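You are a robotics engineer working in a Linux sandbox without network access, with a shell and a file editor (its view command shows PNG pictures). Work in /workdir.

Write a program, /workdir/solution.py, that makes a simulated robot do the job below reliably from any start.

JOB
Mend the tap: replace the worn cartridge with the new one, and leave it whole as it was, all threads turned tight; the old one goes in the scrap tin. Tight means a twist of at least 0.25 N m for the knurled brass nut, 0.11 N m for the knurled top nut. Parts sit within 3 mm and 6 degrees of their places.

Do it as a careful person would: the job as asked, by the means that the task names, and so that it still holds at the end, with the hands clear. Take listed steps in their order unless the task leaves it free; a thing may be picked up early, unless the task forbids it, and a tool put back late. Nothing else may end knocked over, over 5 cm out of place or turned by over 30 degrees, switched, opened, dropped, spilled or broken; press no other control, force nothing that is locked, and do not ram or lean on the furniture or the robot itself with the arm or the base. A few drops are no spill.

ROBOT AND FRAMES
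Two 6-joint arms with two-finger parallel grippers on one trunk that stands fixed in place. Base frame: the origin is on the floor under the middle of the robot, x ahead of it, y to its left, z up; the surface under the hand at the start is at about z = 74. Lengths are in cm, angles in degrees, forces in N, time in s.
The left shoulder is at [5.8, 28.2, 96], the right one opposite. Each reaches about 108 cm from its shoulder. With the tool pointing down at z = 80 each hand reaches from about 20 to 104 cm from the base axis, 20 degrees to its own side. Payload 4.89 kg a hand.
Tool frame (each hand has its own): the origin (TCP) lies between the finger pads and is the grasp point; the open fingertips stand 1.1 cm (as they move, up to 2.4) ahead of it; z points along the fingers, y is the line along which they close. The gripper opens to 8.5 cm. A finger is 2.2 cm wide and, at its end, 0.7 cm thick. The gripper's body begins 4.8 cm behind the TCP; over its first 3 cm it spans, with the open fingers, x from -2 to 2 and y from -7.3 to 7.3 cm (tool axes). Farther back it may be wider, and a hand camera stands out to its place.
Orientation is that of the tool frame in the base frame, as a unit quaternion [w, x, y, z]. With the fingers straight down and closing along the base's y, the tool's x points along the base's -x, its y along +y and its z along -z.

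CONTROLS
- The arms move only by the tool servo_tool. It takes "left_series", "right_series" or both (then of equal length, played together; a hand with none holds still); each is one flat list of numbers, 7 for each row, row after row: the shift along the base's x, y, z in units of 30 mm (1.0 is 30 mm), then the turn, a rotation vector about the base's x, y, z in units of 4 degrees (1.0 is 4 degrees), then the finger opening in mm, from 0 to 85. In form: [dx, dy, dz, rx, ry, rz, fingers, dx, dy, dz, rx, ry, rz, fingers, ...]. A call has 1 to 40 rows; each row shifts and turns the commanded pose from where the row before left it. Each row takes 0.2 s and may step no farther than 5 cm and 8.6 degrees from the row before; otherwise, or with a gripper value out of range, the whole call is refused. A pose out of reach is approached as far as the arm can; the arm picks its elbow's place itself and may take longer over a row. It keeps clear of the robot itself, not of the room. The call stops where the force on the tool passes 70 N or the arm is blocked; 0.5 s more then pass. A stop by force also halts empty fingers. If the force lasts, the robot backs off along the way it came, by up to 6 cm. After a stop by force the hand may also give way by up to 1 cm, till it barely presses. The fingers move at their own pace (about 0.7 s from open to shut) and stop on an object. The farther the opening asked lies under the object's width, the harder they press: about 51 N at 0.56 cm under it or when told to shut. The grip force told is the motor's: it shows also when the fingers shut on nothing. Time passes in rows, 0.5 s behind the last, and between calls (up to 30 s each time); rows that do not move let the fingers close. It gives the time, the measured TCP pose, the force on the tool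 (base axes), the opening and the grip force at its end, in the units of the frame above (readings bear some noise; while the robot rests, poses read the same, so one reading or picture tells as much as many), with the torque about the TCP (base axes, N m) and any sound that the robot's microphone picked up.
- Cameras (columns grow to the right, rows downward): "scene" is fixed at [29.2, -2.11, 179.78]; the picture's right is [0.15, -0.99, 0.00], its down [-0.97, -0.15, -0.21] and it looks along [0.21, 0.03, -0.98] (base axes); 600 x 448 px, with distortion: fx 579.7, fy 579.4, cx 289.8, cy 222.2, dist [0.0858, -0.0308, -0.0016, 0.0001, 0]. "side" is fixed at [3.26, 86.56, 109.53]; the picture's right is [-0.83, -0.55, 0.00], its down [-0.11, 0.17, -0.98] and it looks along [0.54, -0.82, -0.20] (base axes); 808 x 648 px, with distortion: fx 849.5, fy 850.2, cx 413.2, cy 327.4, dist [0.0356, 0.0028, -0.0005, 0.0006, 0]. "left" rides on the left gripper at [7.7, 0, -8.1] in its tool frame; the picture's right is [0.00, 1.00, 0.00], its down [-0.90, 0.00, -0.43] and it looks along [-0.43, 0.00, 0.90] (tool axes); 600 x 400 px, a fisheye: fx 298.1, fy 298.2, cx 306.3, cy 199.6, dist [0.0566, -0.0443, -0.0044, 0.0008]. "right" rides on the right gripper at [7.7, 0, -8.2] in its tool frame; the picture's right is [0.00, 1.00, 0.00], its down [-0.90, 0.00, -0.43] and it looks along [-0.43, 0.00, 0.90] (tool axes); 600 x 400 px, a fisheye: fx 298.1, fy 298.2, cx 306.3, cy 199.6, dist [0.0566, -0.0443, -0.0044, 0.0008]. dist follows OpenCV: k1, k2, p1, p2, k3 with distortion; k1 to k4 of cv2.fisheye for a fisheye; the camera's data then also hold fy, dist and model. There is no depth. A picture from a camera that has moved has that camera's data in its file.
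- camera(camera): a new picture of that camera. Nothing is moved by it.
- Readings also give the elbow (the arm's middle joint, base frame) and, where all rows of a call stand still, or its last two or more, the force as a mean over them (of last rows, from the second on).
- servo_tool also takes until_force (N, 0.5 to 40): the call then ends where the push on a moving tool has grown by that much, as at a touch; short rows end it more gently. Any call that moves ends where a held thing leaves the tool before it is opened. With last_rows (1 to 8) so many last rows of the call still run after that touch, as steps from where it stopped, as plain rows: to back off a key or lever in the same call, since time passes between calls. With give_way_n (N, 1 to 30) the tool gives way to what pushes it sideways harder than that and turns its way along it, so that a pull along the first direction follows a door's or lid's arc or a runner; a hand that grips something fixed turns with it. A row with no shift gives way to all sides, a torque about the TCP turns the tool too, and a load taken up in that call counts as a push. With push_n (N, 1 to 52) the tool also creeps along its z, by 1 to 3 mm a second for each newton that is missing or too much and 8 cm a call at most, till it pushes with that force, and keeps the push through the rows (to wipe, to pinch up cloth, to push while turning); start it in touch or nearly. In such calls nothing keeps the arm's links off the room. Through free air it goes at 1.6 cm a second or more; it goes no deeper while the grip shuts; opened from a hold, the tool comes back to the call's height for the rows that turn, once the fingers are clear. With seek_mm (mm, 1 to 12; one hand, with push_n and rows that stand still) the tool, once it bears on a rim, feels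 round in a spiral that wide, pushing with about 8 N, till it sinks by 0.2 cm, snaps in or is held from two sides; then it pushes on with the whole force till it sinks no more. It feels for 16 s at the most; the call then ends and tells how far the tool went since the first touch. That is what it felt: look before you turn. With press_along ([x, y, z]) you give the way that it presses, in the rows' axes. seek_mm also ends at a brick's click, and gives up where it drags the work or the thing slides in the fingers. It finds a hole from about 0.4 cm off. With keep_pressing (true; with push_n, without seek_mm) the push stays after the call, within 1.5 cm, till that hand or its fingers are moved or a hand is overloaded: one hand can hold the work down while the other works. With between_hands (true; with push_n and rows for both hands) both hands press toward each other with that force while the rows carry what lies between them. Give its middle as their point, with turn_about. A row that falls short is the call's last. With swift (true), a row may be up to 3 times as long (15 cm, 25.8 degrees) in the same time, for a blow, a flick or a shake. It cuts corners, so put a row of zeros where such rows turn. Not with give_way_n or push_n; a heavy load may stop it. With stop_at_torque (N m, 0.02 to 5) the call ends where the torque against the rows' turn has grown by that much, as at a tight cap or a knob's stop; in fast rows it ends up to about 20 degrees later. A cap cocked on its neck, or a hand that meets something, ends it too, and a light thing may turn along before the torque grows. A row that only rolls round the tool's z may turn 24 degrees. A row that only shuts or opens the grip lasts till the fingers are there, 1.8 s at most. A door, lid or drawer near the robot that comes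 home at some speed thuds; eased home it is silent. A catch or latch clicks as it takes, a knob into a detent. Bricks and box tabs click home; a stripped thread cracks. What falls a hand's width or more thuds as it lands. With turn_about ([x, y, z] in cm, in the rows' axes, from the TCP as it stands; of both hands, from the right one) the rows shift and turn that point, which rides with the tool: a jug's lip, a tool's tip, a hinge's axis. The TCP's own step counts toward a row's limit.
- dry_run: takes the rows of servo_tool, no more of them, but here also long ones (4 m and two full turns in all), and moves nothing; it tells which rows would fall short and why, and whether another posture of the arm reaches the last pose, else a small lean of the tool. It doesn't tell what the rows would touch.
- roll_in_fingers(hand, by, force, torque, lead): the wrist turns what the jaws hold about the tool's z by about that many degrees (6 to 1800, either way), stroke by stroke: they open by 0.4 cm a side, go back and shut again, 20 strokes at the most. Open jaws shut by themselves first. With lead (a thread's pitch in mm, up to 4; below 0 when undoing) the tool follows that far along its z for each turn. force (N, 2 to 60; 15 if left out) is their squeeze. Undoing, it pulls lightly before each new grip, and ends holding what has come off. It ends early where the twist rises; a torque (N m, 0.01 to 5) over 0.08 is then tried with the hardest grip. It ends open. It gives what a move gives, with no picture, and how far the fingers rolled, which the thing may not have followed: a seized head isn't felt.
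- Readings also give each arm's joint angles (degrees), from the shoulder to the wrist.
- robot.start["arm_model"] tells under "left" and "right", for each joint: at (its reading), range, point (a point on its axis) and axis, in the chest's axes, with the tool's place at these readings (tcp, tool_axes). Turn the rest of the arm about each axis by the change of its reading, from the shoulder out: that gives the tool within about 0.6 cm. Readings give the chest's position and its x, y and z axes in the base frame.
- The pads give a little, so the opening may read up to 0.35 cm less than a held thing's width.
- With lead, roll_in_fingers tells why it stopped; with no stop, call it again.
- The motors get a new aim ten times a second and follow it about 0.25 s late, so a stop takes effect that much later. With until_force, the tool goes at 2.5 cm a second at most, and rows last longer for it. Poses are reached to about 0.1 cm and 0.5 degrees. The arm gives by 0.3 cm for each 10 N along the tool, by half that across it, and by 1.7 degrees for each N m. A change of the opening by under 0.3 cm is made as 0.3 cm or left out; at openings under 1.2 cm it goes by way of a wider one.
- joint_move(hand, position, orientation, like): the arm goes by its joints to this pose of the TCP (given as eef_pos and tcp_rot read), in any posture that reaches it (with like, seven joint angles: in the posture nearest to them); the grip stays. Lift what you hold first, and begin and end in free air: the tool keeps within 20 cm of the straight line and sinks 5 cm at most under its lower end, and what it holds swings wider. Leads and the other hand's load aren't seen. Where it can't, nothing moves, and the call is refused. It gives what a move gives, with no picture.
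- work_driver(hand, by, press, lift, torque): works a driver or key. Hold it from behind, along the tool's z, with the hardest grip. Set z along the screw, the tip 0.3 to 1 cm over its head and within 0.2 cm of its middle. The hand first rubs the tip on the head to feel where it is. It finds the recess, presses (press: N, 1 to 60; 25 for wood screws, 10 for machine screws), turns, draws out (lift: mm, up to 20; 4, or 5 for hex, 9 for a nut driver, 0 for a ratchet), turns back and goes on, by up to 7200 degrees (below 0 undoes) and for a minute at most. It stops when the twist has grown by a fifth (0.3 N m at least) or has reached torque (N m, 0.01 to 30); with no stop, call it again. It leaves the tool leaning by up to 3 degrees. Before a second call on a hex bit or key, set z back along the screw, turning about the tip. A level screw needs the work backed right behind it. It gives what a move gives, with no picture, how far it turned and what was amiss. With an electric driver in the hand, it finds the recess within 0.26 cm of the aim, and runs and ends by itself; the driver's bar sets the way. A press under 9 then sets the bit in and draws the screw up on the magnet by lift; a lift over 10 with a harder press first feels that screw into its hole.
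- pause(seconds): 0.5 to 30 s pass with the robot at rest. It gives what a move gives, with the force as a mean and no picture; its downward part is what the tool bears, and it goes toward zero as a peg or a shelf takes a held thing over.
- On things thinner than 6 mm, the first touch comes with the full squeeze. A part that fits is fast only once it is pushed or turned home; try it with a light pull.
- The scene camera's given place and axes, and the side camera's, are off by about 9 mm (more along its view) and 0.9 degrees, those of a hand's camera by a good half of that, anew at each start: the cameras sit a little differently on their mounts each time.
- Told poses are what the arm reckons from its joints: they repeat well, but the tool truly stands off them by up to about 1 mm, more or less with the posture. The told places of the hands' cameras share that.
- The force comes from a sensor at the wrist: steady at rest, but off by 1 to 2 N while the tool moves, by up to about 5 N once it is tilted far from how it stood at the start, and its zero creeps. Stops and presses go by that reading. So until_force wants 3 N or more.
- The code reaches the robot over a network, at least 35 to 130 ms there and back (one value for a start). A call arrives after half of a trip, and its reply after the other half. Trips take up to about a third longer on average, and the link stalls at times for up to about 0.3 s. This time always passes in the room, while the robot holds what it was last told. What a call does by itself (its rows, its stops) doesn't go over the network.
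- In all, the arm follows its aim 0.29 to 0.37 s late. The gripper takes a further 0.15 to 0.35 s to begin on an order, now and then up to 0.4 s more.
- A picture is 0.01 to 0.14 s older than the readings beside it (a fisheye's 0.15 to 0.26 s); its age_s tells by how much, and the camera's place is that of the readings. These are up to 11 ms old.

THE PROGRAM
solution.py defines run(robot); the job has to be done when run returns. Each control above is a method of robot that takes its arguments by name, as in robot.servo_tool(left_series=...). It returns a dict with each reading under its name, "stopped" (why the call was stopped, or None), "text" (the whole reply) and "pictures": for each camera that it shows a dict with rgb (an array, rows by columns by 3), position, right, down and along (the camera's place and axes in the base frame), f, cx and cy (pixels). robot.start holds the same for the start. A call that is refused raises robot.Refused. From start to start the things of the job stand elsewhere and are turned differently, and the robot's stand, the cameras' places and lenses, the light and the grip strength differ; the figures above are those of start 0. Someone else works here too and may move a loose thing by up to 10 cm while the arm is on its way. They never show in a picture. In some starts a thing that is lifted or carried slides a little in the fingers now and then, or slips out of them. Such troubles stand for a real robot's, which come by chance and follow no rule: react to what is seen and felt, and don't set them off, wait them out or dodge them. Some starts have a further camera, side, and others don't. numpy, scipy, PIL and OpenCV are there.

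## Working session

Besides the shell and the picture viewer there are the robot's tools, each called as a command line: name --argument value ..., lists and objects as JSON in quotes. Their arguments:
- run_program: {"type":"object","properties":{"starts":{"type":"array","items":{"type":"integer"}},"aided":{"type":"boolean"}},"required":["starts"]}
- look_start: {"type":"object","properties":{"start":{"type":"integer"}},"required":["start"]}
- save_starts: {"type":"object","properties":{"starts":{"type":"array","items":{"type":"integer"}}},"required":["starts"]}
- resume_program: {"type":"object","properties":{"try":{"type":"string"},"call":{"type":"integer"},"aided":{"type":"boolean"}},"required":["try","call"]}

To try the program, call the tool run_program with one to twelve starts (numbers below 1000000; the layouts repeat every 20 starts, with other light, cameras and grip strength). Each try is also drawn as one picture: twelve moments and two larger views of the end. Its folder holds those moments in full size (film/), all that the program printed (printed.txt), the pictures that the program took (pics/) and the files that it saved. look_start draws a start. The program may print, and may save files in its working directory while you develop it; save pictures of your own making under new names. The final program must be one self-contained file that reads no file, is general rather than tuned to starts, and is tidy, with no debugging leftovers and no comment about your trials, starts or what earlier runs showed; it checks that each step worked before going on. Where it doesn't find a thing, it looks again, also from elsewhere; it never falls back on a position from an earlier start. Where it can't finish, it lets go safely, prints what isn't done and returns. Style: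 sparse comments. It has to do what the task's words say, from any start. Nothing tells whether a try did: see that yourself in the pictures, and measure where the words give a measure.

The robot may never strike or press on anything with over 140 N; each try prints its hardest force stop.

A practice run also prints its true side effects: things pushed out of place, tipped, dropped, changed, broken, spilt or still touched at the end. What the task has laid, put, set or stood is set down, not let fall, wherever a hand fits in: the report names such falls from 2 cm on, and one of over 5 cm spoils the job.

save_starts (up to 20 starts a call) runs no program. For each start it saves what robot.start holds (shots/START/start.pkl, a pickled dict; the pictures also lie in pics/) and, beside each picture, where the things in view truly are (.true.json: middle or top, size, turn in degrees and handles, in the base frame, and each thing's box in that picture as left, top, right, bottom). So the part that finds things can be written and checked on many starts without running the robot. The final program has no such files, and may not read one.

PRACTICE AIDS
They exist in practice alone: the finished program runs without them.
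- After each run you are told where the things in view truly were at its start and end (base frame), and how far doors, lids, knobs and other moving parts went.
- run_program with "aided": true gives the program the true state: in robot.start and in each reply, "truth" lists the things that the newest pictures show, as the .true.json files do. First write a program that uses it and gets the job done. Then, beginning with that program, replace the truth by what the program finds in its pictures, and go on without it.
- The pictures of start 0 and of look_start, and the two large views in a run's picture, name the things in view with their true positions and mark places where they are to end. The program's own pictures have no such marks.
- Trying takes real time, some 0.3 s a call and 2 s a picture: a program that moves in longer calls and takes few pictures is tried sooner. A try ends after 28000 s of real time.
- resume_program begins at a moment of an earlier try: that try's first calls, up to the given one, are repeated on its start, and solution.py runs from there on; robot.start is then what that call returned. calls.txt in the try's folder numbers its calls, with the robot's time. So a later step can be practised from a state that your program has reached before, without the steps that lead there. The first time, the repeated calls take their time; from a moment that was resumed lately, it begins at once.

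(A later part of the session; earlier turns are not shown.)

```bash
cd /workdir && cat src/e_job.py | head -520
```

```text
class Worker:
    """The arm at the bench: getting about, looking, and moving loose parts."""

    def __init__(self, robot):
        self.robot = robot
        self.arms = [Arm(robot, side) for side in ("right", "left")]
        self.arm, self.bench, self.grasp = self.arms[0], None, None
        self.view_poses, self.old_views = [], []

    # ---- getting about ----

    def margin(self, pose, opening=None, load=None, ignore=()):
        if opening is None:
            opening = self.grasp.width if self.grasp else self.arm.opening
        if load is None:
            load = self.grasp.load if self.grasp else ()
        return self.bench.clearance(self.arm.spheres(pose, opening, load), ignore)

    def sweep(self, path, enough, **options):
        """Least clearance along a path; the search ends once it is under `enough`."""
        poses = [path[0]]
        for a, b in zip(path, path[1:]):
            poses += list(np.linspace(a, b, int(max(norm(b[:3] - a[:3]) / 1.2, norm(b[3:] - a[3:]) / 8)) + 2)[1:])
        least = 3.0
        for pose in poses[::4] + poses:
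            least = min(least, self.margin(pose, **options))
            if least < enough:
                break
        return least

    def route(self, goal):
        start = self.arm.pose
        aside = np.array([*heading(bearing(goal - start) + 90), 0, 0, 0])
        paths = [[start, goal]]
        for rise in (0, 2, 4, 7, 10, 14, 19, 25):
            up, over = (raised(p, max(start[2], goal[2]) + rise - p[2]) for p in (start, goal))
            vias = [(up + over) / 2 + bow * aside for bow in (0, 6, -6, 12, -12, 20, -20)]
            vias += [via * [1, 1, 1, 1, 0] for via in vias if via[4]] + self.view_poses[:3]
            paths += [[start, *a, via, *b, goal] for via in vias for a in ([], [up]) for b in ([], [over])]
        paths.sort(key=lambda path: norm(np.diff(path, axis=0)[:, :3] * [1, 1, 1.5]).sum())
        ends = min(self.margin(start), self.margin(goal))
        for margin in np.minimum((1.6, 0.6), ends - 0.15):
            for path in paths:
                if self.sweep(path, margin) >= margin:
                    return path[1:]
        raise Setback("there is no free way for the hand")

    def go(self, goal, trim=False):
        if self.margin(goal) < 0.1:
            raise Setback("the hand has no room where it should go")
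        if self.arm.move(*self.route(goal), step=2.5 if self.grasp else 3.0, rest=2):
            raise Setback("the hand met something on its way")
        if trim:
            self.arm.trim()
        self.check_grip()

    def within_reach(self, pose):
        """The pose, drawn toward the shoulder and tilted outward until the arm reaches it."""
        pose = np.array(pose, float)
        for _ in range(40):
            if self.arm.joints(pose) is not None:
                break
            pose += [*(-0.7 * heading(bearing(pose[:2] - self.arm.base[:2]))), 0, 0, 1.5]
        return pose

    def back_off(self):
        """Get the empty hand out of a tight spot, the way that leaves it most room."""
        arm = self.arm
        if self.margin(arm.pose) < 2.0 or arm.pose[2] < self.bench.table + HOVER:
            ways = [np.array([0, 0, HOVER]), -HOVER * attitude(*arm.pose[3:])[:, 2]]
            room = [np.mean([self.margin(shifted(arm.pose, way * share)) for share in (0.3, 0.6, 1)]) for way in ways]
            arm.move(shifted(arm.pose, ways[np.argmax(room)]), step=1.0)

    # ---- looking ----

    def find_tap(self):
        table = 74.0
        for arm in self.arms:
            arm.move(arm.at(z=table + 42))
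        for x, y, tilt in ((46, 16, 20), (50, 24, 35), (42, 14, 0), (55, 14, 25)):
            for arm in self.arms:
                arm.move([x, -y * arm.inward, table + 42, 0, tilt], rest=2)
            shots = [arm.look() for arm in self.arms] + [Shot(self.robot.camera(camera="scene")["pictures"]["scene"])]
            found = [find_badge(shot, (72, 0), 40, table + TAP_HEIGHT) for shot in shots]
            found = [centre for centre, score in found if score > 0.025]
            for a, b in combinations(found, 2):
                if norm(a - b) < 4.5:
                    return at_height((a + b) / 2, table)
        raise Failed("the tap is not to be seen")

    def overview(self, poses):
        self.arm.opening = 6.0
        shots = []
        for pose in poses:
            if self.bench:
                self.go(pose)
            else:
                self.arm.move(pose, rest=2)
            shots.append(self.arm.look())
        return shots

    def map_bench(self, shots):
        bench = self.bench
        wood = bare_map(shots, bench.points, bench.table) > 0
        bench.bare = ndimage.binary_opening(ndimage.binary_closing(wood, np.ones((2, 2))))
        for finder, put, least in ((find_leaflet, bench.put_leaflet, 0.25), (find_wall, bench.put_wall, 0.15),
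                                   (find_tin, bench.put_tin, 0.55)):
            centre, angle, score = finder(shots, bench.tap)
            note(finder.__name__, centre, angle, score)  # DEV
            if score > least:
                put(centre, angle)
            elif finder is find_tin:
                bench.remove("tin")

    def set_up(self, tap, shots):
        self.bench = Bench(tap)
        self.map_bench(shots)
        place, score = follow(NEW, shots, standing(find_cartridge(shots, tap), tap[2]), 1.6, (1.2, 0.8))
        note("cartridge", place.at, score)  # DEV
        if score > GLIMPSED:
            self.bench.put(NEW, place)

    def survey(self):
        tap = self.find_tap()
        spans = [norm(tap[:2] - arm.base[:2]) for arm in self.arms]
        if spans[0] > 87.3 and spans[1] < spans[0]:
            self.arms.reverse()
        self.arm, idle = self.arms
        idle.move([32, -48 * idle.inward, tap[2] + 42, 0, 0])
        self.view_poses = [self.within_reach([*(tap + offset), yaw, 5]) for *offset, yaw in VIEWS]
        shots = self.old_views = self.overview(self.view_poses)
        badges = [measure_badge(shot, tap, 4, tap[2] + TAP_HEIGHT) for shot in shots]
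        tap[:2] = np.mean([b for b in badges if b is not None] or [tap[:2]], 0)
        self.set_up(tap, shots)

        close = []
        for dx, dy, dz, yaw in ((0, -9, 27, 0), (0, 0, 22.5, 60), (0, 0, 22.5, 120), (0, 0, 18.5, 120), (-3, -4, 20.5, 90),
                                (-2, -3, 19, 15), (0, 0, 18.5, 15), (0, 0, 21, 45)):
            pose = self.within_reach([*(tap + [dx, dy, dz]), yaw, 0])
            if self.margin(pose) > 0.8:
                self.go(pose)
                close.append(self.arm.look())
        for touched in (False, True):
            solved = calibrate(shots + close, tap, tap[2] + TAP_HEIGHT)
            if solved is None:
                raise Setback("the top nut cannot be measured")
            self.arm.mount, tap[:2] = solved
            self.set_up(tap, shots)
            if not touched:
                tap[2] += self.feel(TAP_HEIGHT, 0.0)

    def refresh(self, needed):
        """Look the bench over, and find again each loose part that is not where it was."""
        bench = self.bench
        shots = self.overview(self.view_poses[:3])
        self.map_bench(shots)
        last = {}
        for part in CARTRIDGES + STACK:
            if part not in bench.places:
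                last[part] = None
            elif not bench.on_tap(part):
                score = follow(part, shots, bench.places[part], 0.4, (1.0,))[1]
                note("still", part.name, score)  # DEV
                if score < GLIMPSED:
                    last[part] = bench.remove(part)
        for part, place in last.items():
            found = self.search(part, shots, place, place is None and part is needed)
            if found is not None:
                bench.put(part, found)
            elif part is needed:
                raise Setback(f"the {part.name} is not to be seen")
        if all(part in bench.places for part in last):
            self.old_views[:len(shots)] = shots

    def close_looks(self, spot):
        """Pictures of a spot from up to four sides."""
        self.arm.opening = 6.0
        shots = []
        for side in (-90, 0, 90, 165):
            poses = [np.array([*(spot - distance * attitude(side + turn, tilt)[:, 2]), side + turn, tilt])
                     for distance in (9, 13, 18, 24) for tilt in (20, 0, -20) for turn in (0, 30, -30)]
            pose = next((pose for pose in poses if self.margin(pose) > 1.6), None)
            if pose is not None:
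                self.go(pose)
                shots.append(self.arm.look())
        return shots

    def inspect(self, part, place):
        """Exact place of a part that lies near the given one, or None."""
        spot = at_height(place.apply(middle(part)), self.bench.table)
        shots = self.close_looks(spot + [0, 0, 1.5])
        spot[2] += TIN_FLOOR * self.bench.in_tin(spot)
        place, score = locate(part, shots, spot, 1.8, 0.2) if shots else (None, 0)
        note("inspect", part.name, spot, place and (place.at, place.axes[:, 2], place.turn), score)  # DEV
        if score < SEEN:
            return None
        return resting(part, at_height(place.apply(middle(part)), spot[2]), place.turn) if place.lean < 6 else place

    def suspects(self, part, shots):
        """Places where something new lies that could be the part, the likeliest first."""
        bench = self.bench
        points = grid(bench.points.mean((0, 1)), 42, 0.25)
        change = changes(self.old_views, shots, at_height(points, bench.table + 1.0))
        known = bench.covered(thing for thing in bench.clouds if thing not in ("tap", "tin"))
        change *= ~ndimage.binary_dilation(known)[bench.cells(points)].T
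        change = ring_mean(change, 0.25, 0, thickness(part) / 2)
        found = []
        for _ in range(6):
            centre, strength = peak(change, points)
            if strength > 0.08:
                change[norm(points - centre) < 3.5] = 0
                found.append(locate(part, shots, at_height(centre, bench.table), 2.4, 0.3, (1.2,)))
                note("suspect", part.name, centre, strength, found[-1][0].at, found[-1][0].lean, found[-1][1])  # DEV
        return [place for place, score in sorted(found, key=lambda f: -f[1])[:2] if score > 0.2]

    def search(self, part, shots, last, dropped):
        """Find a part on the bench or, if it was dropped, on the tap; adds further views to `shots` if needed."""
        bench = self.bench
        for views in (3, len(VIEWS)):
            shots += self.overview(self.view_poses[len(shots):views])
            candidates = self.suspects(part, shots) + [last] * (last is not None)
            if part is NEW:
                candidates.append(standing(find_cartridge(shots, bench.tap), bench.table))
            for rough in candidates:
                place = self.inspect(part, rough)
                if place is not None:
                    return place
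            if dropped and views == 3:
                close = self.close_looks(bench.tap + [0, 0, max(part.seat, 9) + 2.5])
                place, score = locate_perched(part, close, bench.tap) if close else (None, 0)
                note("perched", part.name, place and (place.at, place.lean, place.turn), score)  # DEV
                if score > SEEN:
                    return place
        return None

    # ---- gripping ----

    def check_grip(self):
        if self.grasp and abs(self.arm.gap - self.grasp.width) > 0.35:
            raise Setback(f"the {self.grasp.part.name} is not in the fingers as it should be")

    def grip(self, grasp, squeeze=0.7):
        self.arm.fingers(grasp.width - (0.45 if grasp.part is RING else squeeze))
        self.grasp, self.arm.loaded = grasp, True
        self.check_grip()

    def release(self, by=1.8):
        width = self.grasp.width
        self.grasp, self.arm.loaded = None, False
        self.arm.fingers(width + by)

    def close_in(self, *poses):
        """Bring the open hand round a part; nothing may be in its way."""
        if self.arm.move(*poses, step=0.5, until_force=7) and norm(self.arm.pose[:3] - poses[-1][:3]) > 0.25:
            raise Setback("the fingers met something on the way to a part")

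    def lower(self, z, force=4.0, above=1.5, below=0.5, step=0.3):
        """Lower the hand till it bears; returns how far above z that was."""
        arm = self.arm
        if arm.pose[2] > z + above + 0.1:
            arm.move(arm.at(z=z + above), step=0.5, until_force=max(force, 6))
        if arm.move(arm.at(z=z - below), step=step, until_force=force) and arm.pose[2] > z + 0.3:
            arm.move(arm.at(z=z - below), step=step / 2, until_force=force)
        return arm.read("eef_pos")[2] - z

    def feel(self, height, opening):
        """Touch the top of the tap with the fingertips; returns how far it stands above the given height."""
        arm, z = self.arm, self.bench.table + height + fingertips(opening)
        if norm(arm.pose[:2] - self.bench.tap[:2]) > 0.5 or abs(arm.opening - opening) > 0.1:
            arm.opening = opening
            self.go(self.over_tap(self.tap_yaw(opening, arm.pose[3])), trim=True)
        return self.lower(z, above=1.0, below=1.2, step=0.15)

    # ---- room at the tap ----

    def over_tap(self, yaw):
        return np.array([*self.bench.tap[:2], self.bench.table + TAP_HOVER, yaw, 0])

    def tap_room(self, opening, yaw):
        stack = tuple(thing for thing in self.bench.places if self.bench.on_tap(thing))
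        return self.sweep([raised(self.over_tap(yaw), -8), self.over_tap(yaw)], 0, opening=opening, load=(), ignore=stack)

    def tap_yaw(self, opening, wish, choices=YAWS):
        rooms = [self.tap_room(opening, yaw) for yaw in choices]
        best = np.argmax(np.minimum(rooms, 1.5) - np.abs(np.array(choices) - wish) / 90)
        if rooms[best] < 0.2:
            raise Setback("the hand has no room at the tap")
        return choices[best]

    def stroke_range(self, opening):
        """Lowest and highest yaw of a turning stroke that stays clear of everything."""
        rooms = np.minimum([self.tap_room(opening, yaw) for yaw in YAWS], 1.2)
        options = [(rooms[i:i + n + 1].min(), YAWS[i], YAWS[i + n]) for n in (8, 6, 4) for i in range(len(YAWS) - n)]
        room, low, high = max(options, key=lambda o: o[0] + (o[2] - o[1]) / 100 - abs(o[1] + o[2] - 120) / 2000)
        if room < 0.2:
            raise Setback("the hand has no room to turn at the tap")
        return low, high

    # ---- loose parts ----

    def access(self, grasp, ways):
        """Give a grasp the first of the ways out that is free; returns the room on it."""
        ignore = (grasp.part,)
        if self.margin(grasp.pose, grasp.opening, (), ignore) > 0.3:
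            touching = self.margin(grasp.pose, grasp.width, grasp.load, ignore)
            for grasp.way in ways:
                path = [grasp.pose] + [shifted(grasp.pose, shift) for shift in grasp.way]
                room = self.sweep(path, 0.3, opening=grasp.opening, load=(), ignore=ignore)
                least = min(0.3, touching - 0.15)
                if room > 0.3 and self.sweep(path, least, opening=grasp.width, load=grasp.load, ignore=ignore) >= least:
                    return room
        return 0.0

    def plain_grasp(self, part, place, yaws=YAWS):
        """The best way of taking a standing part from straight above, or None."""
        if part is HANDLE:
            yaws = wrap(place.turn + 180) + HANDLE_GRIPS
        grasps = [Grasp(part, place, grip_pose(part, place, yaw)) for yaw in yaws]
        rooms = [self.access(grasp, [grasp.way]) for grasp in grasps]
        merits = [min(room, 1.5) - abs(yaw - 30) / 120 if room else -9 for room, yaw in zip(rooms, yaws)]
        return grasps[np.argmax(merits)] if place.lean < 6 and any(rooms) else None

    def odd_grasps(self, part, place, goal):
        """Ways to take a part however it lies, each with the tilt that brings its lean to `goal`."""
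        top, found = place.axes[:, 2], []
        yaws = YAWS if top[2] ** 2 > 0.96 else [wrap(bearing(top) + turn) for turn in (0, 180)]
        if part is HANDLE:
            yaws = [yaw for yaw in np.r_[yaws, place.turn, wrap(place.turn + 180)] if abs(wrap(yaw - place.turn, 180)) < 31]
        for yaw, tilt in product(yaws, np.arange(-60, 61, 7.5)):
            lean = np.degrees(np.arctan2(-top[:2] @ heading(yaw), top[2]))
            final = min((wrap(tilt + end - lean) for end in (goal, -goal)), key=abs)
            if abs(final) > 61 or (abs(final - tilt) < 30 and tilt % 15):
                continue
            if place.lean < 25:
                grasp = Grasp(part, place, grip_pose(part, place, yaw, tilt))
            else:
                grasp = Grasp(part, place, pinch_pose(part, place, yaw, tilt, final), thickness(part))
            ways = [grasp.way, [-HOVER * attitude(yaw, tilt)[:, 2]]]
            ways += [[(0, 0, 0.6), (*out, 0.6), (*out, 3)] for out in 6 * heading(yaw + np.array([0, 180]))]
            room = self.access(grasp, ways)
            if room:
                found.append((min(room, 1.2) - (tilt ** 2 + final ** 2) / 2000 - len(grasp.way) / 4, grasp, final))
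        return [entry[1:] for entry in sorted(found, key=lambda entry: -entry[0])]

    def parking(self, grasp, tilt, wish, in_tin=False):
        """A pose in which a part can be set down on bare wood or in the tin, or None."""
        bench, part = self.bench, grasp.part
        room = bench.room()
        spots = bench.tin_spots() if in_tin else bench.free_spots(max(part.width / 2, 1.9))
        yaws = sorted(YAWS[::2], key=lambda yaw: abs(yaw - wish) + abs(yaw - 30) / 2)
        over_origin = [grasp.pose_over(np.zeros(3), yaw, tilt) for yaw in yaws]
        for least, spot, pose in product((1.3, 0.5), spots, over_origin):
            pose = shifted(pose, spot)
            options = dict(opening=grasp.opening, load=grasp.load, ignore=(part,))
            if self.margin(pose, **options) < least:
                continue
            place = grasp.place_at(pose)
            points = place.apply(shape(part))
            fits = bench.in_tin(points) if in_tin else room[bench.cells(points)].min() > 1.4
            if fits and self.sweep([pose, raised(pose, HOVER)], least, **options) >= least:
                if in_tin or (self.plain_grasp(part, place) if place.lean < 6 else self.odd_grasps(part, place, 0)):
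                    return pose
        return None

    def pick(self, grasp):
        arm, path = self.arm, [shifted(grasp.pose, shift) for shift in grasp.way]
        arm.opening = grasp.opening
        self.go(path[-1], trim=True)
        self.close_in(*path[-2::-1], grasp.pose)
        self.grip(grasp)
        self.bench.remove(grasp.part)
        self.snap("gripped", grasp.part)  # DEV
        arm.move(*path, step=1.2)
        self.check_grip()

    def set_down(self, pose):
        arm, grasp = self.arm, self.grasp
        self.go(raised(pose, 3.5))
        self.snap("carried", grasp.part)  # DEV
        miss = self.lower(pose[2], below=0.8)
        note("set down", grasp.part.name, pose, miss)  # DEV
        if miss > (4.2 if grasp.part is HANDLE else 2.1):
            arm.move(raised(pose, HOVER))
            self.bench.put(f"something at {pose[:2].round()}", standing(pose, self.bench.table), cylinder(3, 0, 3))
            raise Setback(f"something is in the way of the {grasp.part.name}")
        self.release()
        self.bench.put(grasp.part, grasp.place_at(pose))
        arm.move(raised(pose, HOVER), step=1.5)

    def park(self, in_tin=False):
        """Set down what the hand holds, the way up that it was taken."""
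        pose = self.parking(self.grasp, self.grasp.pose[4], self.arm.pose[3], in_tin)
        if pose is None and in_tin:
            return self.park()
        if pose is None:
            raise Setback(f"there is no free place for the {self.grasp.part.name}")
        self.set_down(pose)

    def rearrange(self, part, turn=0.0, in_tin=False):
        """Move a loose part to a better place, tipping it toward upright on the way."""
        place = self.inspect(part, self.bench.places[part])
        if place is None:
            raise Setback(f"the {part.name} is not where it was")
        self.bench.put(part, place)
        goals = [0] if place.lean < 45 else [0, 90] if place.lean < 135 else [180] if part is HANDLE else [90, 180]
        for goal in goals:
            for grasp, tilt in self.odd_grasps(part, place, goal)[:4]:
                pose = self.parking(grasp, tilt, grasp.pose[3] + turn, in_tin)
                if pose is not None:
                    note("rearrange", part.name, goal, grasp.pose, grasp.way, pose)  # DEV
                    self.pick(grasp)
                    self.set_down(pose)
                    return
        if not in_tin:
            raise Setback(f"the hand cannot get at the {part.name}")
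        self.rearrange(part)

    def take(self, part, yaws=YAWS):
        """Pick up a standing part from straight above, after a last look; False if there is no room for that."""
        known = self.bench.places[part]
        grasp = self.plain_grasp(part, known, yaws)
        if grasp is None:
            return False
        self.arm.opening = grasp.opening
        self.go(raised(grasp.pose, HOVER))
        place, score = follow(part, [self.arm.look()], known, 1.6)
        note("see", part.name, place.at, place.turn, score)  # DEV
        if score < SEEN:
            self.bench.remove(part)
            raise Setback(f"the {part.name} is not where it was")
        self.bench.put(part, place)
        if norm(place.at - known.at) > 0.6:
            raise Setback(f"the {part.name} has shifted")
        self.pick(Grasp(part, place, grip_pose(part, place, grasp.pose[3] + wrap(place.turn - known.turn))))
        return True


class Job(Worker):
    """The steps of the repair."""

    # ---- threads ----

    def twist(self, count=1):
        readings = [self.arm.read("wrist_torque")[2]]
        for _ in range(count - 1):
            self.arm.send([self.arm.row()])
            readings.append(self.arm.read("wrist_torque")[2])
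        return float(np.mean(readings))

    def new_stroke(self, z, yaw):
        """Let go of a nut, turn the hand back and grip again; returns the torque sensor's zero."""
        arm, grasp = self.arm, self.grasp
        self.release(1.0)
        arm.move(arm.at(yaw=yaw), arm.at(z=z, yaw=yaw))
        arm.trim()
        zero = self.twist()
        self.grip(grasp)
        return zero

    def comes_free(self):
        arm = self.arm
        start, before = arm.pose.copy(), arm.read("eef_pos")[2]
        arm.move(arm.at(z=before + 0.4), rest=1)
        if arm.read("eef_pos")[2] > before + 0.25:
            return True
        arm.move(start)
        return False

    def unscrew(self, part, low, high):
        arm, base = self.arm, self.arm.pose[2]
        for turned in np.arange(high - low, 2200, high - low):
            if arm.move(arm.at(yaw=high)):
                break
            self.check_grip()
            if turned >= 700 and self.comes_free():
                return
            self.new_stroke(base + part.pitch * min(turned / 360, 3), low)
        raise Setback(f"the {part.name} does not come off")

    def tighten(self, part, low, high):
        """Run a nut down its thread, the last part in short steps, till the wrist feels that it is tight."""
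        arm, base = self.arm, self.arm.pose[2]
        zeros, turned, twist, slow = [self.twist(2)], 0.0, 0.0, False
        arm.move(arm.at(z=base - 0.12))
        while turned < 1500:
            before = arm.pose[3]
            if slow or turned > 1030:
                arm.move(arm.at(yaw=before - (3 if twist > 0.3 * part.twist else 6)), rest=1)
            else:
                goal = arm.at(yaw=max(low, before - (1040 - turned)))
                slow = bool(arm.move(goal, turn_step=16, rest=1, stop_at_torque=max(0.8 * part.twist, 0.2)))
            turned += before - arm.pose[3]
            twist = self.twist() - np.median(zeros[-5:])
            note("twist", part.name, turned, twist, arm.force, float(arm.read("grip_force")), slow)  # DEV
            if twist > part.twist and self.twist(3) - np.median(zeros[-5:]) > 0.9 * part.twist:
                return
            if slow and abs(twist) < 0.2 * part.twist:
                slow = False
            if arm.pose[3] < low + 3:
                zeros.append(self.new_stroke(base - part.pitch * min(turned / 360, 3), high))
        raise Setback(f"the {part.name} does not tighten")

    # ---- taking apart ----

    def pull_off(self, part):
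        arm, bench = self.arm, self.bench
        place = bench.places[part]
        arm.opening = part.width + 1.8
        screwed = part.pitch and norm(place.at[:2] - bench.tap[:2]) < 0.4
        if screwed:
            yaw, high = self.stroke_range(arm.opening)
        else:
            yaw = self.tap_yaw(arm.opening, 15, wrap(place.turn + 180) + HANDLE_GRIPS if part is HANDLE else YAWS)
        grasp = Grasp(part, place, grip_pose(part, place, yaw))
        hover = raised(grasp.pose, max(bench.table + TAP_HOVER - grasp.pose[2], 3.0) + (part in CARTRIDGES))
        self.go(hover, trim=True)
        self.close_in(grasp.pose)
        self.grip(grasp)
```

```bash
cd /workdir && sed -n 520,720p src/e_job.py; cat sb.py lg.py sm.py dr.py hn.py pk.py; ls; ls runs 2>/dev/null | head -50
```

```text
        self.grip(grasp)
        if screwed:
            self.unscrew(part, yaw, high)
        self.snap("gripped", part)  # DEV
        arm.move(arm.at(z=arm.pose[2] + 1.8), step=0.3)
        note("pulled", part.name, arm.force, arm.gap)  # DEV
        self.check_grip()
        bench.remove(part)
        arm.move(arm.at(z=hover[2]), step=1.2)
        self.check_grip()

    def take_off(self, part):
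        if self.bench.on_tap(part):
            self.pull_off(part)
            self.park()

    def scrap(self, part):
        bench = self.bench
        for _ in range(4):
            if "tin" not in bench.places:
                raise Setback("the scrap tin is not to be seen")
            if bench.on_tap(part):
                self.pull_off(part)
                self.park(in_tin=True)
            elif bench.in_tin(bench.clouds[part]):
                return
            else:
                self.rearrange(part, in_tin=True)
            self.refresh(part)
        raise Setback("the worn cartridge is not in the scrap tin")

    # ---- putting together ----

    def read_lug(self):
        """Look straight down on the new cartridge, and note which way its lug points; False if that fails."""
        arm, bench = self.arm, self.bench
        arm.opening = 4.2
        centre = bench.places[NEW].at[:2]
        poses = [np.array([*(centre + 7.4 * heading(yaw)), bench.table + height, yaw, 0])
                 for height in (12.5, 15, 18.5) for yaw in sorted(YAWS[::2], key=lambda yaw: abs(yaw - 30))]
        for pose in [pose for pose in poses if self.margin(pose) > 1.3][:3]:
            self.go(pose)
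            shot = arm.look()
            place, score = follow(NEW, [shot], bench.places[NEW], 1.0)
            found = find_lug(shot, place.at, bench.table + SHOULDER)
            note("lug", place.at, score, found)  # DEV
            if found:
                bench.put(NEW, standing(found[0], bench.table, found[1]))
                return True
        return False

    def fetch(self, part):
        """Take a part so that it can go on the tap the way round that it belongs."""
        bench = self.bench
        self.take_off(part)
        at_tap = np.array([yaw for yaw in YAWS if self.tap_room(part.width + 1.8, yaw) > 1.0])
        for _ in range(5):
            known = part is not NEW or (self.plain_grasp(NEW, bench.places[NEW]) and self.read_lug())
            turn = wrap(180 - bench.places[part].turn)
            if known and not part.pitch and self.take(part, wrap(at_tap - turn)):
                return
            if part is not NEW and self.take(part):
                return
            self.rearrange(part, turn * (part is NEW))
        raise Setback(f"the {part.name} cannot be taken the right way round")

    def slide(self):
        """How far the held part has slid down in the fingers."""
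        grasp, pose = self.grasp, self.arm.measured()
        shots, place = [self.arm.look()], grasp.place_at(pose)
        rough, _ = scan(grasp.part, shots, place, at_height(np.zeros((23, 2)), np.linspace(-1.8, 0.4, 23)))
        drop = place.at[2] - refine(grasp.part, shots, rough, FREE[[2]])[0].at[2]
        note("slide", grasp.part.name, drop, refine(grasp.part, shots, rough, FREE[[2]])[1])  # DEV
        return drop if drop > 0.25 else 0.0

    def ease_on(self, z):
        """Lower the held part to a height, trying round about where it catches on an edge."""
        arm, aim = self.arm, self.arm.pose.copy()
        slack = 0.32 + 1.3 * self.slide()
        tries = [(0, 0, 0)] + [(*(radius * heading(angle)), turn) for radius, first in ((0.12, 0), (0.22, 30))
                               for angle, turn in zip(first + np.array([0, 180, 60, 240, 120, 300]), (0, 0, 3, -3, -3, 3))]
        for dx, dy, turn in tries:
            if dx or dy:
                arm.move(raised(arm.pose, 0.5))
                arm.move([aim[0] + dx, aim[1] + dy, arm.pose[2], aim[3] + turn, 0], rest=1)
                arm.trim()
            miss = self.lower(z, 6.0, above=0.5 + slack, below=0.4)
            note("ease", self.grasp.part.name, dx, dy, turn, miss)  # DEV
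            self.check_grip()
            if miss < slack:
                arm.pose[:2] = aim[:2]
                return
        arm.move(arm.at(z=aim[2]), step=1.2)
        raise Setback(f"the {self.grasp.part.name} does not go on")

    def press_home(self, part, face, opening):
        """Push a part down with the fingertips on one of its faces; returns how far it still stands proud."""
        arm, z = self.arm, self.bench.table + part.seat + face + fingertips(opening)
        self.release(1.0)
        arm.move(arm.at(z=z + 3.5))
        arm.fingers(opening)
        arm.trim()
        for force in (32, 48):
            self.lower(z, above=2.5, below=0.3)
            arm.push(force)
            note("pushed", part.name, arm.pose[2] - z, arm.force)  # DEV
            arm.move(raised(arm.pose, 1.2))
            arm.trim()
            proud = self.feel(part.seat + face, opening)
            note("proud", part.name, proud)  # DEV
            if proud < 0.15:
                break
        return proud

    def put_on(self, part):
        arm, bench = self.arm, self.bench
        self.fetch(part)
        yaw = wrap(arm.pose[3] + 180 - self.grasp.place_at(arm.pose).turn)
        if part.pitch:
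            low, yaw = self.stroke_range(self.grasp.opening)
        elif part in (DOME, RING) and self.tap_room(self.grasp.opening, yaw) < 0.9:
            yaw = self.tap_yaw(self.grasp.opening, arm.pose[3])
        self.go(raised(self.over_tap(yaw), part is NEW), trim=True)
        home = bench.table + part.seat + part.hold
        self.ease_on(home + (3.2 if part is NEW else 3 * part.pitch))
        bench.put(part, bench.seat(part))
        if part is NEW:
            self.lower(home, 15, below=0.2)
            proud = self.press_home(part, NECK_TOP, 1.6)
        elif part is DOME:
            proud = self.press_home(part, part.height, 2.9)
        elif part.pitch:
            if arm.pose[2] > home + 3 * part.pitch + 0.2:
                self.new_stroke(home + 3 * part.pitch, yaw)
            self.tighten(part, low, yaw)
            self.release()
            arm.move(raised(arm.pose, 3))
            opening = 0.0 if part is TOP_NUT else 2.9
            arm.fingers(opening)
            proud = self.feel(part.seat + part.height, opening)
        else:
            proud = 0.0
            self.release()
        note("fitted", part.name, proud)  # DEV
        arm.move(arm.at(z=bench.table + TAP_HOVER))
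        self.snap("after", part)  # DEV
        if proud > 0.25:
            bench.put(part, bench.seat(part).nudged((0, 0, proud)))
            raise Setback(f"the {part.name} does not sit home")

    # ---- the whole job ----

    def recover(self):
        """Set down what is still held, and get the hand clear."""
        arm, grasp = self.arm, self.grasp
        if grasp and (abs(arm.gap - grasp.width) > 0.35 or grasp.part in self.bench.places):
            self.release(1.0)
        if self.grasp:
            self.park()
        if self.bench:
            self.back_off()

    def attempt(self, step, *parts):
        for again in range(7):
            try:
                if again:
                    self.recover()
                if parts:
                    self.refresh(*parts)
                return step(*parts)
            except Setback as setback:
                print(f"trying again: {setback}")
                note("SETBACK", setback)  # DEV
        raise Failed("too many setbacks")

    def steps(self):
        return ([("look the bench over", self.survey)]
                + [(f"take off the {part.name}", self.take_off, part) for part in STACK]
                + [("put the worn cartridge in the scrap tin", self.scrap, WORN)]
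                + [(f"fit the {part.name}", self.put_on, part) for part in (NEW, *reversed(STACK))]
                + [("check the scrap tin", self.scrap, WORN)])


def run(robot):
    job = Job(robot)
    steps = job.steps()
    try:
        while steps:
            note("STEP", steps[0][0])  # DEV
            job.attempt(*steps[0][1:])
            steps.pop(0)
        print("The tap is mended.")
    except (Failed, robot.Refused) as trouble:
        note("FAILED", trouble)  # DEV
        print(f"Stopped: {trouble}. Not done: {'; '.join(step[0] for step in steps)}.")
        with suppress(Setback, robot.Refused):
            job.recover()
def sub(p,a,b):
    p='/workdir/src/'+p+'.py'; s=open(p).read(); assert s.count(a)>=1,(p,a); open(p,'w').write(s.replace(a,b))
def between(p,a,b,new):
    p='/workdir/src/'+p+'.py'; s=open(p).read(); i=s.index(a); j=s.index(b,i+1); open(p,'w').write(s[:i]+new+s[j:])
#!/usr/bin/env python3
# lg.py run_start pattern before after
import sys,re
def short(l):
    l=re.sub(r'\s+',' ',l.strip()); l=l.replace('[ ','[').replace(' ]',']').replace('.0,',',').replace('; the commanded pose is now the measured one','').replace('red pressure ','').replace(' cartridge','').replace('np.float64','').replace('array','')
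    return l[:int(sys.argv[5]) if len(sys.argv)>5 else 200]
a,b=sys.argv[1].split('_'); L=[l for l in open(f'/workdir/runs/{a}_start{b}/log.txt')]
B,A=int(sys.argv[3]),int(sys.argv[4]); keep=set()
for i,l in enumerate(L):
    if re.search(sys.argv[2],l): keep|=set(range(max(0,i-B),min(len(L),i+A+1)))
print('==',sys.argv[1])
for i in sorted(keep): print(short(L[i]))
#!/usr/bin/env python3
# sm.py RUN [starts] : compact summary
import sys,re,glob,os
run=sys.argv[1]
for d in sorted(glob.glob(f'/workdir/runs/{run}_start*'),key=lambda d:int(d.split('start')[1])):
    if len(sys.argv)>2 and d.split('start')[1] not in sys.argv[2:]: continue
    print('==',os.path.basename(d))
    try: L=open(d+'/log.txt').read().split('\n')
    except Exception as e: print(e); continue
    still={}; out={}
    for l in L:
        m=re.search(r'still (\w+) \w* ?([\d.]+)$',l)
        if m: still.setdefault(m[1],[]).append(float(m[2]))
        m=re.search(r'\] (find_tin|find_leaflet|find_wall|see|slide) .* (-?[\d.]+)$',l)
        if m: out.setdefault(m[1],[]).append(float(m[2]))
    print('  still',{k:(min(v),max(v)) for k,v in still.items()})
    print('  ',{k:(min(v),max(v)) for k,v in out.items()})
    print('   slide',[l.split()[-2] for l in L if '] slide' in l],'fitted',[l.split()[-1] for l in L if '] fitted' in l],'eases',sum('] ease' in l for l in L))
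    for l in L:
        if re.search(r'SETBACK|FAILED|\] (inspect|perched|rearrange)|heard: (thud|crack)',l): print('  ',re.sub(r'\s+',' ',l).replace('array','').replace('np.float64','')[:170])
    print('   end',L[-2][:8] if len(L)>1 else '')
#!/usr/bin/env python3
# dr.py RUN [starts]: drops, what became of the part, and what the program made of it
import sys,re,glob,os,pk,numpy as np
N=dict(top='knurled top nut', handle='chrome handle', dome='chrome dome', brass='knurled brass nut', pressure='red pressure ring', worn='worn cartridge', new='new cartridge')
for d in sorted(glob.glob(f'/workdir/runs/{sys.argv[1]}_start*'),key=lambda d:int(d.split('start')[1])):
    if len(sys.argv)>2 and d.split('start')[1] not in sys.argv[2:]: continue
    L=open(d+'/log.txt').read().split('\n'); m=re.search(r'dome\(([-\d.]+), ([-\d.]+)',' '.join(L)); tap=np.array([float(m[1]),float(m[2]),74]); print('==',os.path.basename(d),tap[:2]); held=None; last=''
    for i,l in enumerate(L):
        m=re.search(r'pic \d+_gripped_(\w+)',l); held=m[1] if m else held
        o=None
        if 'slipped out' in l:
            n=next((re.search(r'pic (\d+)_',x)[1] for x in L[i:] if ' pic ' in x),None); t=[]
            for k in range(3) if n else []:
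                g=glob.glob(f'{d}/{int(n)+k:03d}_*.pk'); t+=[t for t in (pk.load(g[0])['truth'] or [] if g else []) if t['name']==N[held]]
            inj=[x for x in L[i-2:i] if 'INJECT' in x]
            o=f"{l[:8]} {'inj' if inj else 'NATURAL'} {held} from {re.sub(r' +',' ',inj[0].split('[')[-1]) if inj else ''} -> pic {n} "+(f"{(t[0]['centre']-tap).round(1)} tilt {t[0].get('tilt')} yaw {t[0]['yaw']}" if t else 'unseen')
        elif re.search(r'\] inspect',l):
            v=re.findall(r'-?\d+\.?\d*(?:e-?\d+)?',l[8:].replace('float64','')); o=f"   inspect {l[8:].split()[1]} "+(f"{(np.array(v[3:6],float)-tap).round(1)} up_z {v[8]} score {v[-1]}" if len(v)>8 else 'no view')
        elif re.search(r'\] (perched|rearrange|flip)|SETBACK|FAILED|met some|passed its',l): o='   '+re.sub(r'\s+',' ',l[8:]).replace('array','').replace('np.float64','')[:130]
        if o and o.split('[')[0]!=last.split('[')[0] or (o and 'inspect' in o and o!=last): print(o)
        if o and 'SETBACK the hand cannot' in o or o and 'not to be seen' in o: break
        last=o or last
# offline harness
import pk, tl, numpy as np, cv2, pickle, glob, time
src=''.join(open(f'/workdir/src/{n}.py').read() for n in ('a_base','b_see','b2_fit','c_arm','d_bench','e_job'))
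G={'__name__':'sol'}; exec(compile(src,'sol','exec'),G); G['note']=lambda *a: print('  note',*a) if G.get('VERB') else None
globals().update({k:v for k,v in G.items() if not k.startswith('__')})
np.set_printoptions(precision=2, suppress=True, linewidth=200)
class R: pass
def job_from(run, start_pkl=None):
    n=int(run.split('_')[1])%20
    r=R(); r.start=pickle.load(open(glob.glob(f'/workdir/shots/{n}/start.pkl')[0],'rb'))
    job=Job(r); fs=pk.path(run+'/overview'); last=pk.load(fs[5]); mount=last['mount']
    if last['side']=='left': job.arms.reverse()
    job.arm=job.arms[0]; job.arm.mount=mount
    shots=[Shot(pk.load(f),mount) for f in fs[:5]]
    t=[t for t in pk.load(fs[0])['truth']+pk.load(fs[1])['truth'] if t['name']=='chrome dome'][0]; tap=np.array([*t['centre'][:2],74.0])
    job.view_poses=[job.within_reach([*(tap+o),yaw,5]) for *o,yaw in VIEWS]
    job.first_views=shots; job.set_up(tap,shots)
    return job,[Shot(pk.load(f),mount) for f in fs]
def draw(job,sc=4,extra=()):
    b=job.bench; im=np.where(b.bare[...,None],np.uint8([200,170,120]),np.uint8([40,40,40])); im[b.covered(b.clouds)]=(60,90,220)
    for pts,col in extra:
        if len(pts): im[b.cells(pts)]=col
    return cv2.resize(im[::-1,::-1].copy(),None,fx=sc,fy=sc,interpolation=cv2.INTER_NEAREST)
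#!/usr/bin/env python3
# pk.py cols scale [crop=l,t,r,b] run/NNN ...   -> v/m.png
import sys, glob, pickle, cv2, numpy as np
def path(s):
    r, n = s.split('/'); a, b = r.split('_'); g = sorted(glob.glob(f'/workdir/runs/{a}_start{b}/{n}*.pk' if n[0].isdigit() else f'/workdir/runs/{a}_start{b}/*{n}*.pk')); return g
def load(p):
    if not p.endswith('.pk'): p = path(p)[0]
    P = pickle.load(open(p, 'rb')); P['rgb'] = cv2.imdecode(P['png'], 1); P['file'] = p; return P
def mont(ims, cols, out='/workdir/v/m.png'):
    h = max(i.shape[0] for i in ims); w = max(i.shape[1] for i in ims)
    M = np.zeros((-(-len(ims) // cols) * h, cols * w, 3), np.uint8)
    for k, i in enumerate(ims): M[k // cols * h:k // cols * h + i.shape[0], k % cols * w:k % cols * w + i.shape[1]] = i
    cv2.imwrite(out, M[..., ::-1])
def label(im, t):
    im = np.ascontiguousarray(im); cv2.putText(im, t, (3, 12), 0, 0.42, (0, 0, 0), 3); cv2.putText(im, t, (3, 12), 0, 0.42, (255, 255, 0), 1); return im
if __name__ == '__main__':
    cols, sc = int(sys.argv[1]), float(sys.argv[2]); crop = None; ims = []
    for a in sys.argv[3:]:
        if a.startswith('crop='): crop = list(map(int, a[5:].split(','))); continue
        for p in path(a):
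            im = load(p)['rgb']
            if crop: im = im[crop[1]:crop[3], crop[0]:crop[2]]
            ims.append(label(cv2.resize(im, None, fx=sc, fy=sc, interpolation=cv2.INTER_CUBIC if sc > 1 else cv2.INTER_AREA), p.split('start')[1][:-3]))
    mont(ims, cols)
dev.py
dr.py
hn.py
lg.py
mk.sh
mont.py
moved.py
ov.py
pics
pk.py
runs
sb.py
see.py
see2.py
shots
slides.py
sm.py
solution.py
src
src_v1
start0
t1.py
t_acc.py
t_neck.py
t_ov.py
t_prof.py
t_sd.py
t_tin.py
t_x.py
tl.py
v
002_start0
003_start0
004_start0
005_start0
006_start0
007_start0
008_start0
009_start0
010_start0
011_start11
011_start15
011_start2
011_start4
012_start21
012_start23
012_start27
012_start28
012_start30
012_start32
012_start33
012_start37
013_start0
013_start11
013_start21
013_start4
014_start0
014_start10
014_start12
014_start13
014_start2
014_start3
014_start4
014_start5
014_start6
014_start7
014_start8
014_start9
015_start0
016_start4
016_start8
017_start0
017_start12
017_start13
017_start2
017_start5
017_start9
018_start1
018_start12
018_start13
018_start14
```

```bash
cd /workdir && ls runs/019_start17 | head -20; python3 dr.py 019 17 16 3 10 7 18 | cut -c1-200; grep -n "leaflet\|card" runs/019_start17/log.txt | cut -c1-260 | head -30
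```

```text
000_find_tap.pk
001_find_tap.pk
002_overview.pk
003_overview.pk
004_overview.pk
005_overview.pk
006_overview.pk
007_survey.pk
008_survey.pk
009_survey.pk
010_survey.pk
011_survey.pk
012_survey.pk
013_survey.pk
014_survey.pk
015_overview.pk
016_overview.pk
017_overview.pk
018_gripped_top.pk
019_carried_top.pk
== 019_start3 [83.  8.]
   inspect top [-3.1  7.6  0.1] up_z 1. score 0.56
[ 208.7] inj handle from -2.72 11.3 12.04 26.24 -0.09] -> pic 030 [2.8 7.1 1. ] tilt 14 yaw 73.0
   inspect top [-3.5  6.2  0.1] up_z 1. score 0.55
   inspect handle [-0.3  8.   0.5] up_z 0.99 score 0.37
[ 289.0] inj dome from -4.48 -3.26 18.22 37.81 -0.18] -> pic 045 [-12.6  -6.3   1.5] tilt 180 yaw -34.0
   inspect dome [-12.5  -6.4   3.2] up_z -1. score 0.54
[ 420.2] inj brass from  -7.53 15.98 6.02 119.84 -0.51] -> pic 056 [-5.7 13.3  1. ] tilt 0 yaw -88.0
   inspect brass [-5.6 13.3  0.2] up_z 1. score 0.65
   inspect dome [-12.5  -6.4   3.2] up_z -1. score 0.53
    rearrange dome 90 [ 70.48 0.93 76.86 -90. -45. ] [(0, 0, 6.5)] [ 75.56 22.2 77.57 -90. 44.42]
   inspect dome [-7.8 14.4  2.9] up_z 0. score 0.55
    rearrange dome 90 [ 75.19 21.27 77.89 -90.53 0. ] [(0, 0, 6.5)] [ 75.56 30.4 77.85 -90. -0.04]
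   inspect dome [-9.3 23.5  2.9] up_z 0.02 score 0.53
    rearrange dome 0 [ 73.65 29.11 77.54 -90.09 -45. ] [(0, 0, 6.5)] [ 75.56 21.61 76.54 -90. 43.71]
   inspect handle [-0.3  7.9  0.5] up_z 0.99 score 0.37
    SETBACK the hand cannot get at the handle
== 019_start7 [83.  8.]
   inspect handle [-7.4 -1.7  2. ] up_z -0.99 score 0.48
[ 531.8] inj pressure from -9.53 3.8 14.49 88.38 0.32] -> pic 067 [-11.9   4.9   0.5] tilt 0 yaw -132.0
   inspect pressure [-11.9   4.9   0. ] up_z 1. score 0.65
   inspect handle [-7.4 -1.7  2.1] up_z -0.99 score 0.49
    SETBACK the hand cannot get at the handle
== 019_start10 [73. 13.]
    SETBACK the handle is not where it was
    perched handle (([73.05, 14.05, 86.14]), (1.2644636218087961), (88.40240169275441)) 0.22
   inspect handle [ 15.8 -13.9  -0.1] up_z 1. score 0.50
    rearrange handle 0 [88.33 -0.98 76.54 15. 15. ] [(0, 0, 6.5)] [63.54 23.35 76.54 30. 15. ]
[ 767.1] inj handle from  15.24 -13.91 6.91 14.81 15.15] -> pic 099 [ 13.1 -16.    0.9] tilt 0 yaw -40.0
   inspect handle no view
    perched handle (([73.09, 14. , 86.09]), (3.3053834995113394), (88.93594472737004)) 0.22
    SETBACK the handle is not to be seen
== 019_start16 [78.  3.]
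   inspect brass no view
    perched brass nut (([78.08, 2.96, 82.3 ]), (1.0403340248879185), (-177.94280036802374)) 0.50
[ 458.0] inj pressure from  1.92 -7.32 14.08 24.82 0.1 ] -> pic 047 [  2.4 -24.2   0.5] tilt 0 yaw 176.0
   inspect pressure [  2.4 -24.2  -0.1] up_z 1. score 0.64
   inspect new [-8.3  2.5  0. ] up_z 1. score 0.35
    SETBACK the new cartridge is not where it was
   inspect new [-8.3  2.5  0. ] up_z 1. score 0.35
    SETBACK the new cartridge is not where it was
   inspect new [-8.4  2.5  0. ] up_z 1. score 0.35
    SETBACK the new cartridge is not where it was
   inspect new [-8.3  2.6  0. ] up_z 1. score 0.35
    SETBACK the new cartridge is not where it was
   inspect new [-8.3  2.6  0. ] up_z 1. score 0.34
    SETBACK the new cartridge is not where it was
   inspect new [-8.4  2.6  0. ] up_z 1. score 0.35
    SETBACK the new cartridge is not where it was
   inspect new [-8.3  2.5  0. ] up_z 1. score 0.35
    SETBACK the new cartridge is not where it was
    FAILED too many setbacks
== 019_start17 [73.  3.]
   inspect top [12.4 -5.2 -0.1] up_z 1. score 0.59
   inspect handle [ 5.6 -9.1 -0. ] up_z 1. score 0.47
[ 270.9] inj dome from  5.61 -11.98 14.82 11.14 0.01] -> pic 039 [-0.9 -9.1  2.7] tilt 90 yaw 146.0
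   inspect dome [4.6 1.7 2.6] up_z -0.02 score 0.26
   inspect dome [-0.  -7.8  2.7] up_z 0.01 score 0.55
[ 492.3] inj worn from  -5.19 -14.01 14.27 26.96 -0.03] -> pic 064 [-5.8 -5.1  2.2] tilt 86 yaw -56.0
   inspect worn [-9.6 -7.7  1.7] up_z 0.07 score 0.39
   inspect dome [-5.6 -8.4  2.7] up_z 0.01 score 0.53
   inspect worn [-9.6 -7.7  1.7] up_z 0.07 score 0.39
   inspect worn [-9.6 -7.7  1.7] up_z 0.08 score 0.40
    SETBACK the hand cannot get at the worn cartridge
== 019_start18 [83. -7.]
   inspect handle [10.7 -5.5  1.7] up_z -1. score 0.49
[ 355.8] inj brass from -0.97 7.57 14.5 22.37 0. ] -> pic 040 [-11.3  31.3   1. ] tilt 180 yaw 21.0
   inspect brass [-11.2  31.3   2. ] up_z -1. score 0.49
[ 497.5] inj new from -0.01 0.02 19.19 89.84 -0.08] -> pic 066 [-17.3  -5.8   1.7] tilt 90 yaw -65.0
   inspect new [-13.2  -4.    1.8] up_z 0.01 score 0.50
   inspect new [-13.2  -4.    1.7] up_z 0.01 score 0.51
    rearrange new cartridge 0 [ 67.29 -12.13 76.55 -155.08 -45. ] [(0, 0, 6.5)] [ 74.73 10.83 76.78 -30. 44.34]
   inspect brass [-11.3  31.2   2.2] up_z -1. score 0.52
    rearrange brass nut 90 [ 71.05 24.55 76.51 -30. 45. ] [(0, 0, 6.5)] [ 77.61 9.23 77.09 -60. -44.51]
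[ 706.7] inj brass from -11.82 31.65 9.01 -29.6 45.08] -> pic 099 [-11.   31.4   1. ] tilt 180 yaw 18.0
    perched brass nut (([83.14, -6.76, 81.29]), (0.8206982609514804), (-173.92201105391248)) 0.29
   inspect brass [-11.   31.4   2. ] up_z -1. score 0.49
   inspect brass [-11.2  31.3   2.3] up_z -1. score 0.52
    rearrange brass nut 90 [ 72.28 23.64 76.54 -60. -45. ] [(0, 0, 6.5)] [ 74.77 11.55 77.19 -60. 42.98]
   inspect brass [-8.  18.2  2.5] up_z -0.03 score 0.52
    rearrange brass nut 0 [ 76.11 9.2 77.41 119.9 37.5 ] [(0, 0, 6.5)] [ 80.43 5.93 76.27 180. -54.41]
[ 867.8] NATURAL brass from  -> pic 126 [-1.8 13.6  1. ] tilt 0 yaw 106.0
   inspect brass [-1.8 13.6 -0. ] up_z 1. score 0.66
   inspect handle [10.7 -5.5  1.7] up_z -1. score 0.48
    SETBACK the hand cannot get at the handle
4:[  15.1]   pic 002_overview [ 58.48  18.75 111.98  -0.     4.93] leaflet(74.4, 31.5, 88.3, -98.0, 0)
9:[  26.6] find_leaflet [74.43 30.92] -8.75 0.71
21:[  46.9] find_leaflet [74.44 31.81] -7.75 0.84
25:[  54.3] find_leaflet [74.44 31.81] -7.75 0.84
33:[  65.0] find_leaflet [74.44 31.56] -7.50 0.61
45:[ 170.7] find_leaflet [74.44 31.56] -7.75 0.61
58:[ 196.3] find_leaflet [74.44 31.56] -7.75 0.61
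89:[ 252.8] find_leaflet [74.44 31.56] -7.75 0.61
104:[ 281.1] find_leaflet [74.44 31.81] -7.50 0.60
119:[ 299.1]   pic 045_close_looks_dome [ 76.63   6.52  93.47 134.87   0.11] leaflet(73.8, 32.2, 88.3, -99.0, 0)
130:[ 330.1] find_leaflet [73.94 32.31] -9.00 0.64
145:[ 439.8] find_leaflet [73.94 32.31] -9.00 0.64
161:[ 474.9] find_leaflet [73.94 32.31] -9.00 0.64
177:[ 502.4] find_leaflet [73.94 32.31] -9.00 0.65
222:[ 595.5] find_leaflet [73.94 32.31] -9.00 0.65
246:[ 642.8] find_leaflet [73.94 32.31] -9.00 0.65
270:[ 690.1] find_leaflet [73.69 32.31] -8.75 0.65
294:[ 737.7] find_leaflet [73.94 32.31] -9.00 0.65
318:[ 785.1] find_leaflet [73.94 32.31] -9.00 0.65
```

```bash
cd /workdir && sed -n 104,130p runs/019_start17/log.txt | cut -c1-220; python3 pk.py 2 0.8 019_17/043 019_17/044 019_17/045 019_17/046
```

```text
[ 281.1] find_leaflet [74.44 31.81] -7.50 0.60
[ 281.1] find_wall [102.44  16.56] 0.00 0.48
[ 281.1] find_tin [ 66.44 -14.44] 0.00 0.93
[ 281.1] still new cartridge 0.50
[ 281.1] still top nut 0.46
[ 281.1] still handle 0.50
[ 281.1] suspect dome [72.94 -6.19] 0.90 [73.03 -4.71 76.56] 87.88 0.34
[ 281.1] suspect dome [78.19  3.56] 0.44 [78.    7.67 76.84] 86.98 0.33
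[ 281.1] suspect dome [77.69  0.06] 0.38 [75.51  1.71 76.77] 85.38 0.28
[ 281.1] suspect dome [76.69  6.81] 0.35 [77.08  7.95 76.27] 87.06 0.35
[ 281.1] suspect dome [70.19 -3.94] 0.35 [73.06 -4.71 76.5 ] 88.04 0.34
[ 281.1] suspect dome [75.44 -3.69] 0.32 [72.63 -4.94 74.84] 16.99 0.31
[ 287.8]   pic 042_close_looks_dome [ 78.82   2.7   87.61 -60.4  -20.09]
[ 292.1]   pic 043_close_looks_dome [71.29  3.36 92.4  29.91 20.15]
[ 296.7]   pic 044_close_looks_dome [ 78.84   2.65  87.65 119.93  20.02]
[ 299.1]   pic 045_close_looks_dome [ 76.63   6.52  93.47 134.87   0.11] leaflet(73.8, 32.2, 88.3, -99.0, 0)
[ 299.1] inspect dome [76.62  6.49 73.95] (array([77.58,  4.73, 76.61]), array([-0.99,  0.14, -0.02]), np.float64(-103.56965766285329)) 0.26
[ 307.6]   pic 046_close_looks_dome [ 72.42  -6.05  84.45 -90.    -0.  ] red pressure ring(73.0, 3.0, 83.3, -90.0, 0)
[ 311.3]   pic 047_close_looks_dome [69.26 -6.12 83.83 -0.19 19.92]
[ 315.0]   pic 048_close_looks_dome [72.38 -9.21 83.85 89.87 20.04]
[ 318.3]   pic 049_close_looks_dome [ 75.37  -6.88  83.87 165.06  19.86]
[ 318.3] inspect dome [72.28 -6.02 73.95] (array([72.96, -4.78, 76.71]), array([-0.55, -0.83,  0.01]), np.float64(-24.65685098945199)) 0.55
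[ 318.3] STEP take off the brass nut
[ 325.2]   pic 050_overview [ 58.68  18.63 111.89   0.01   5.04]
[ 327.6]   pic 051_overview [ 58.63   0.59 111.89   0.01   5.04]
[ 330.1]   pic 052_overview [ 64.64 -13.33 109.92   0.01   5.04]
[ 330.1] find_leaflet [73.94 32.31] -9.00 0.64
```

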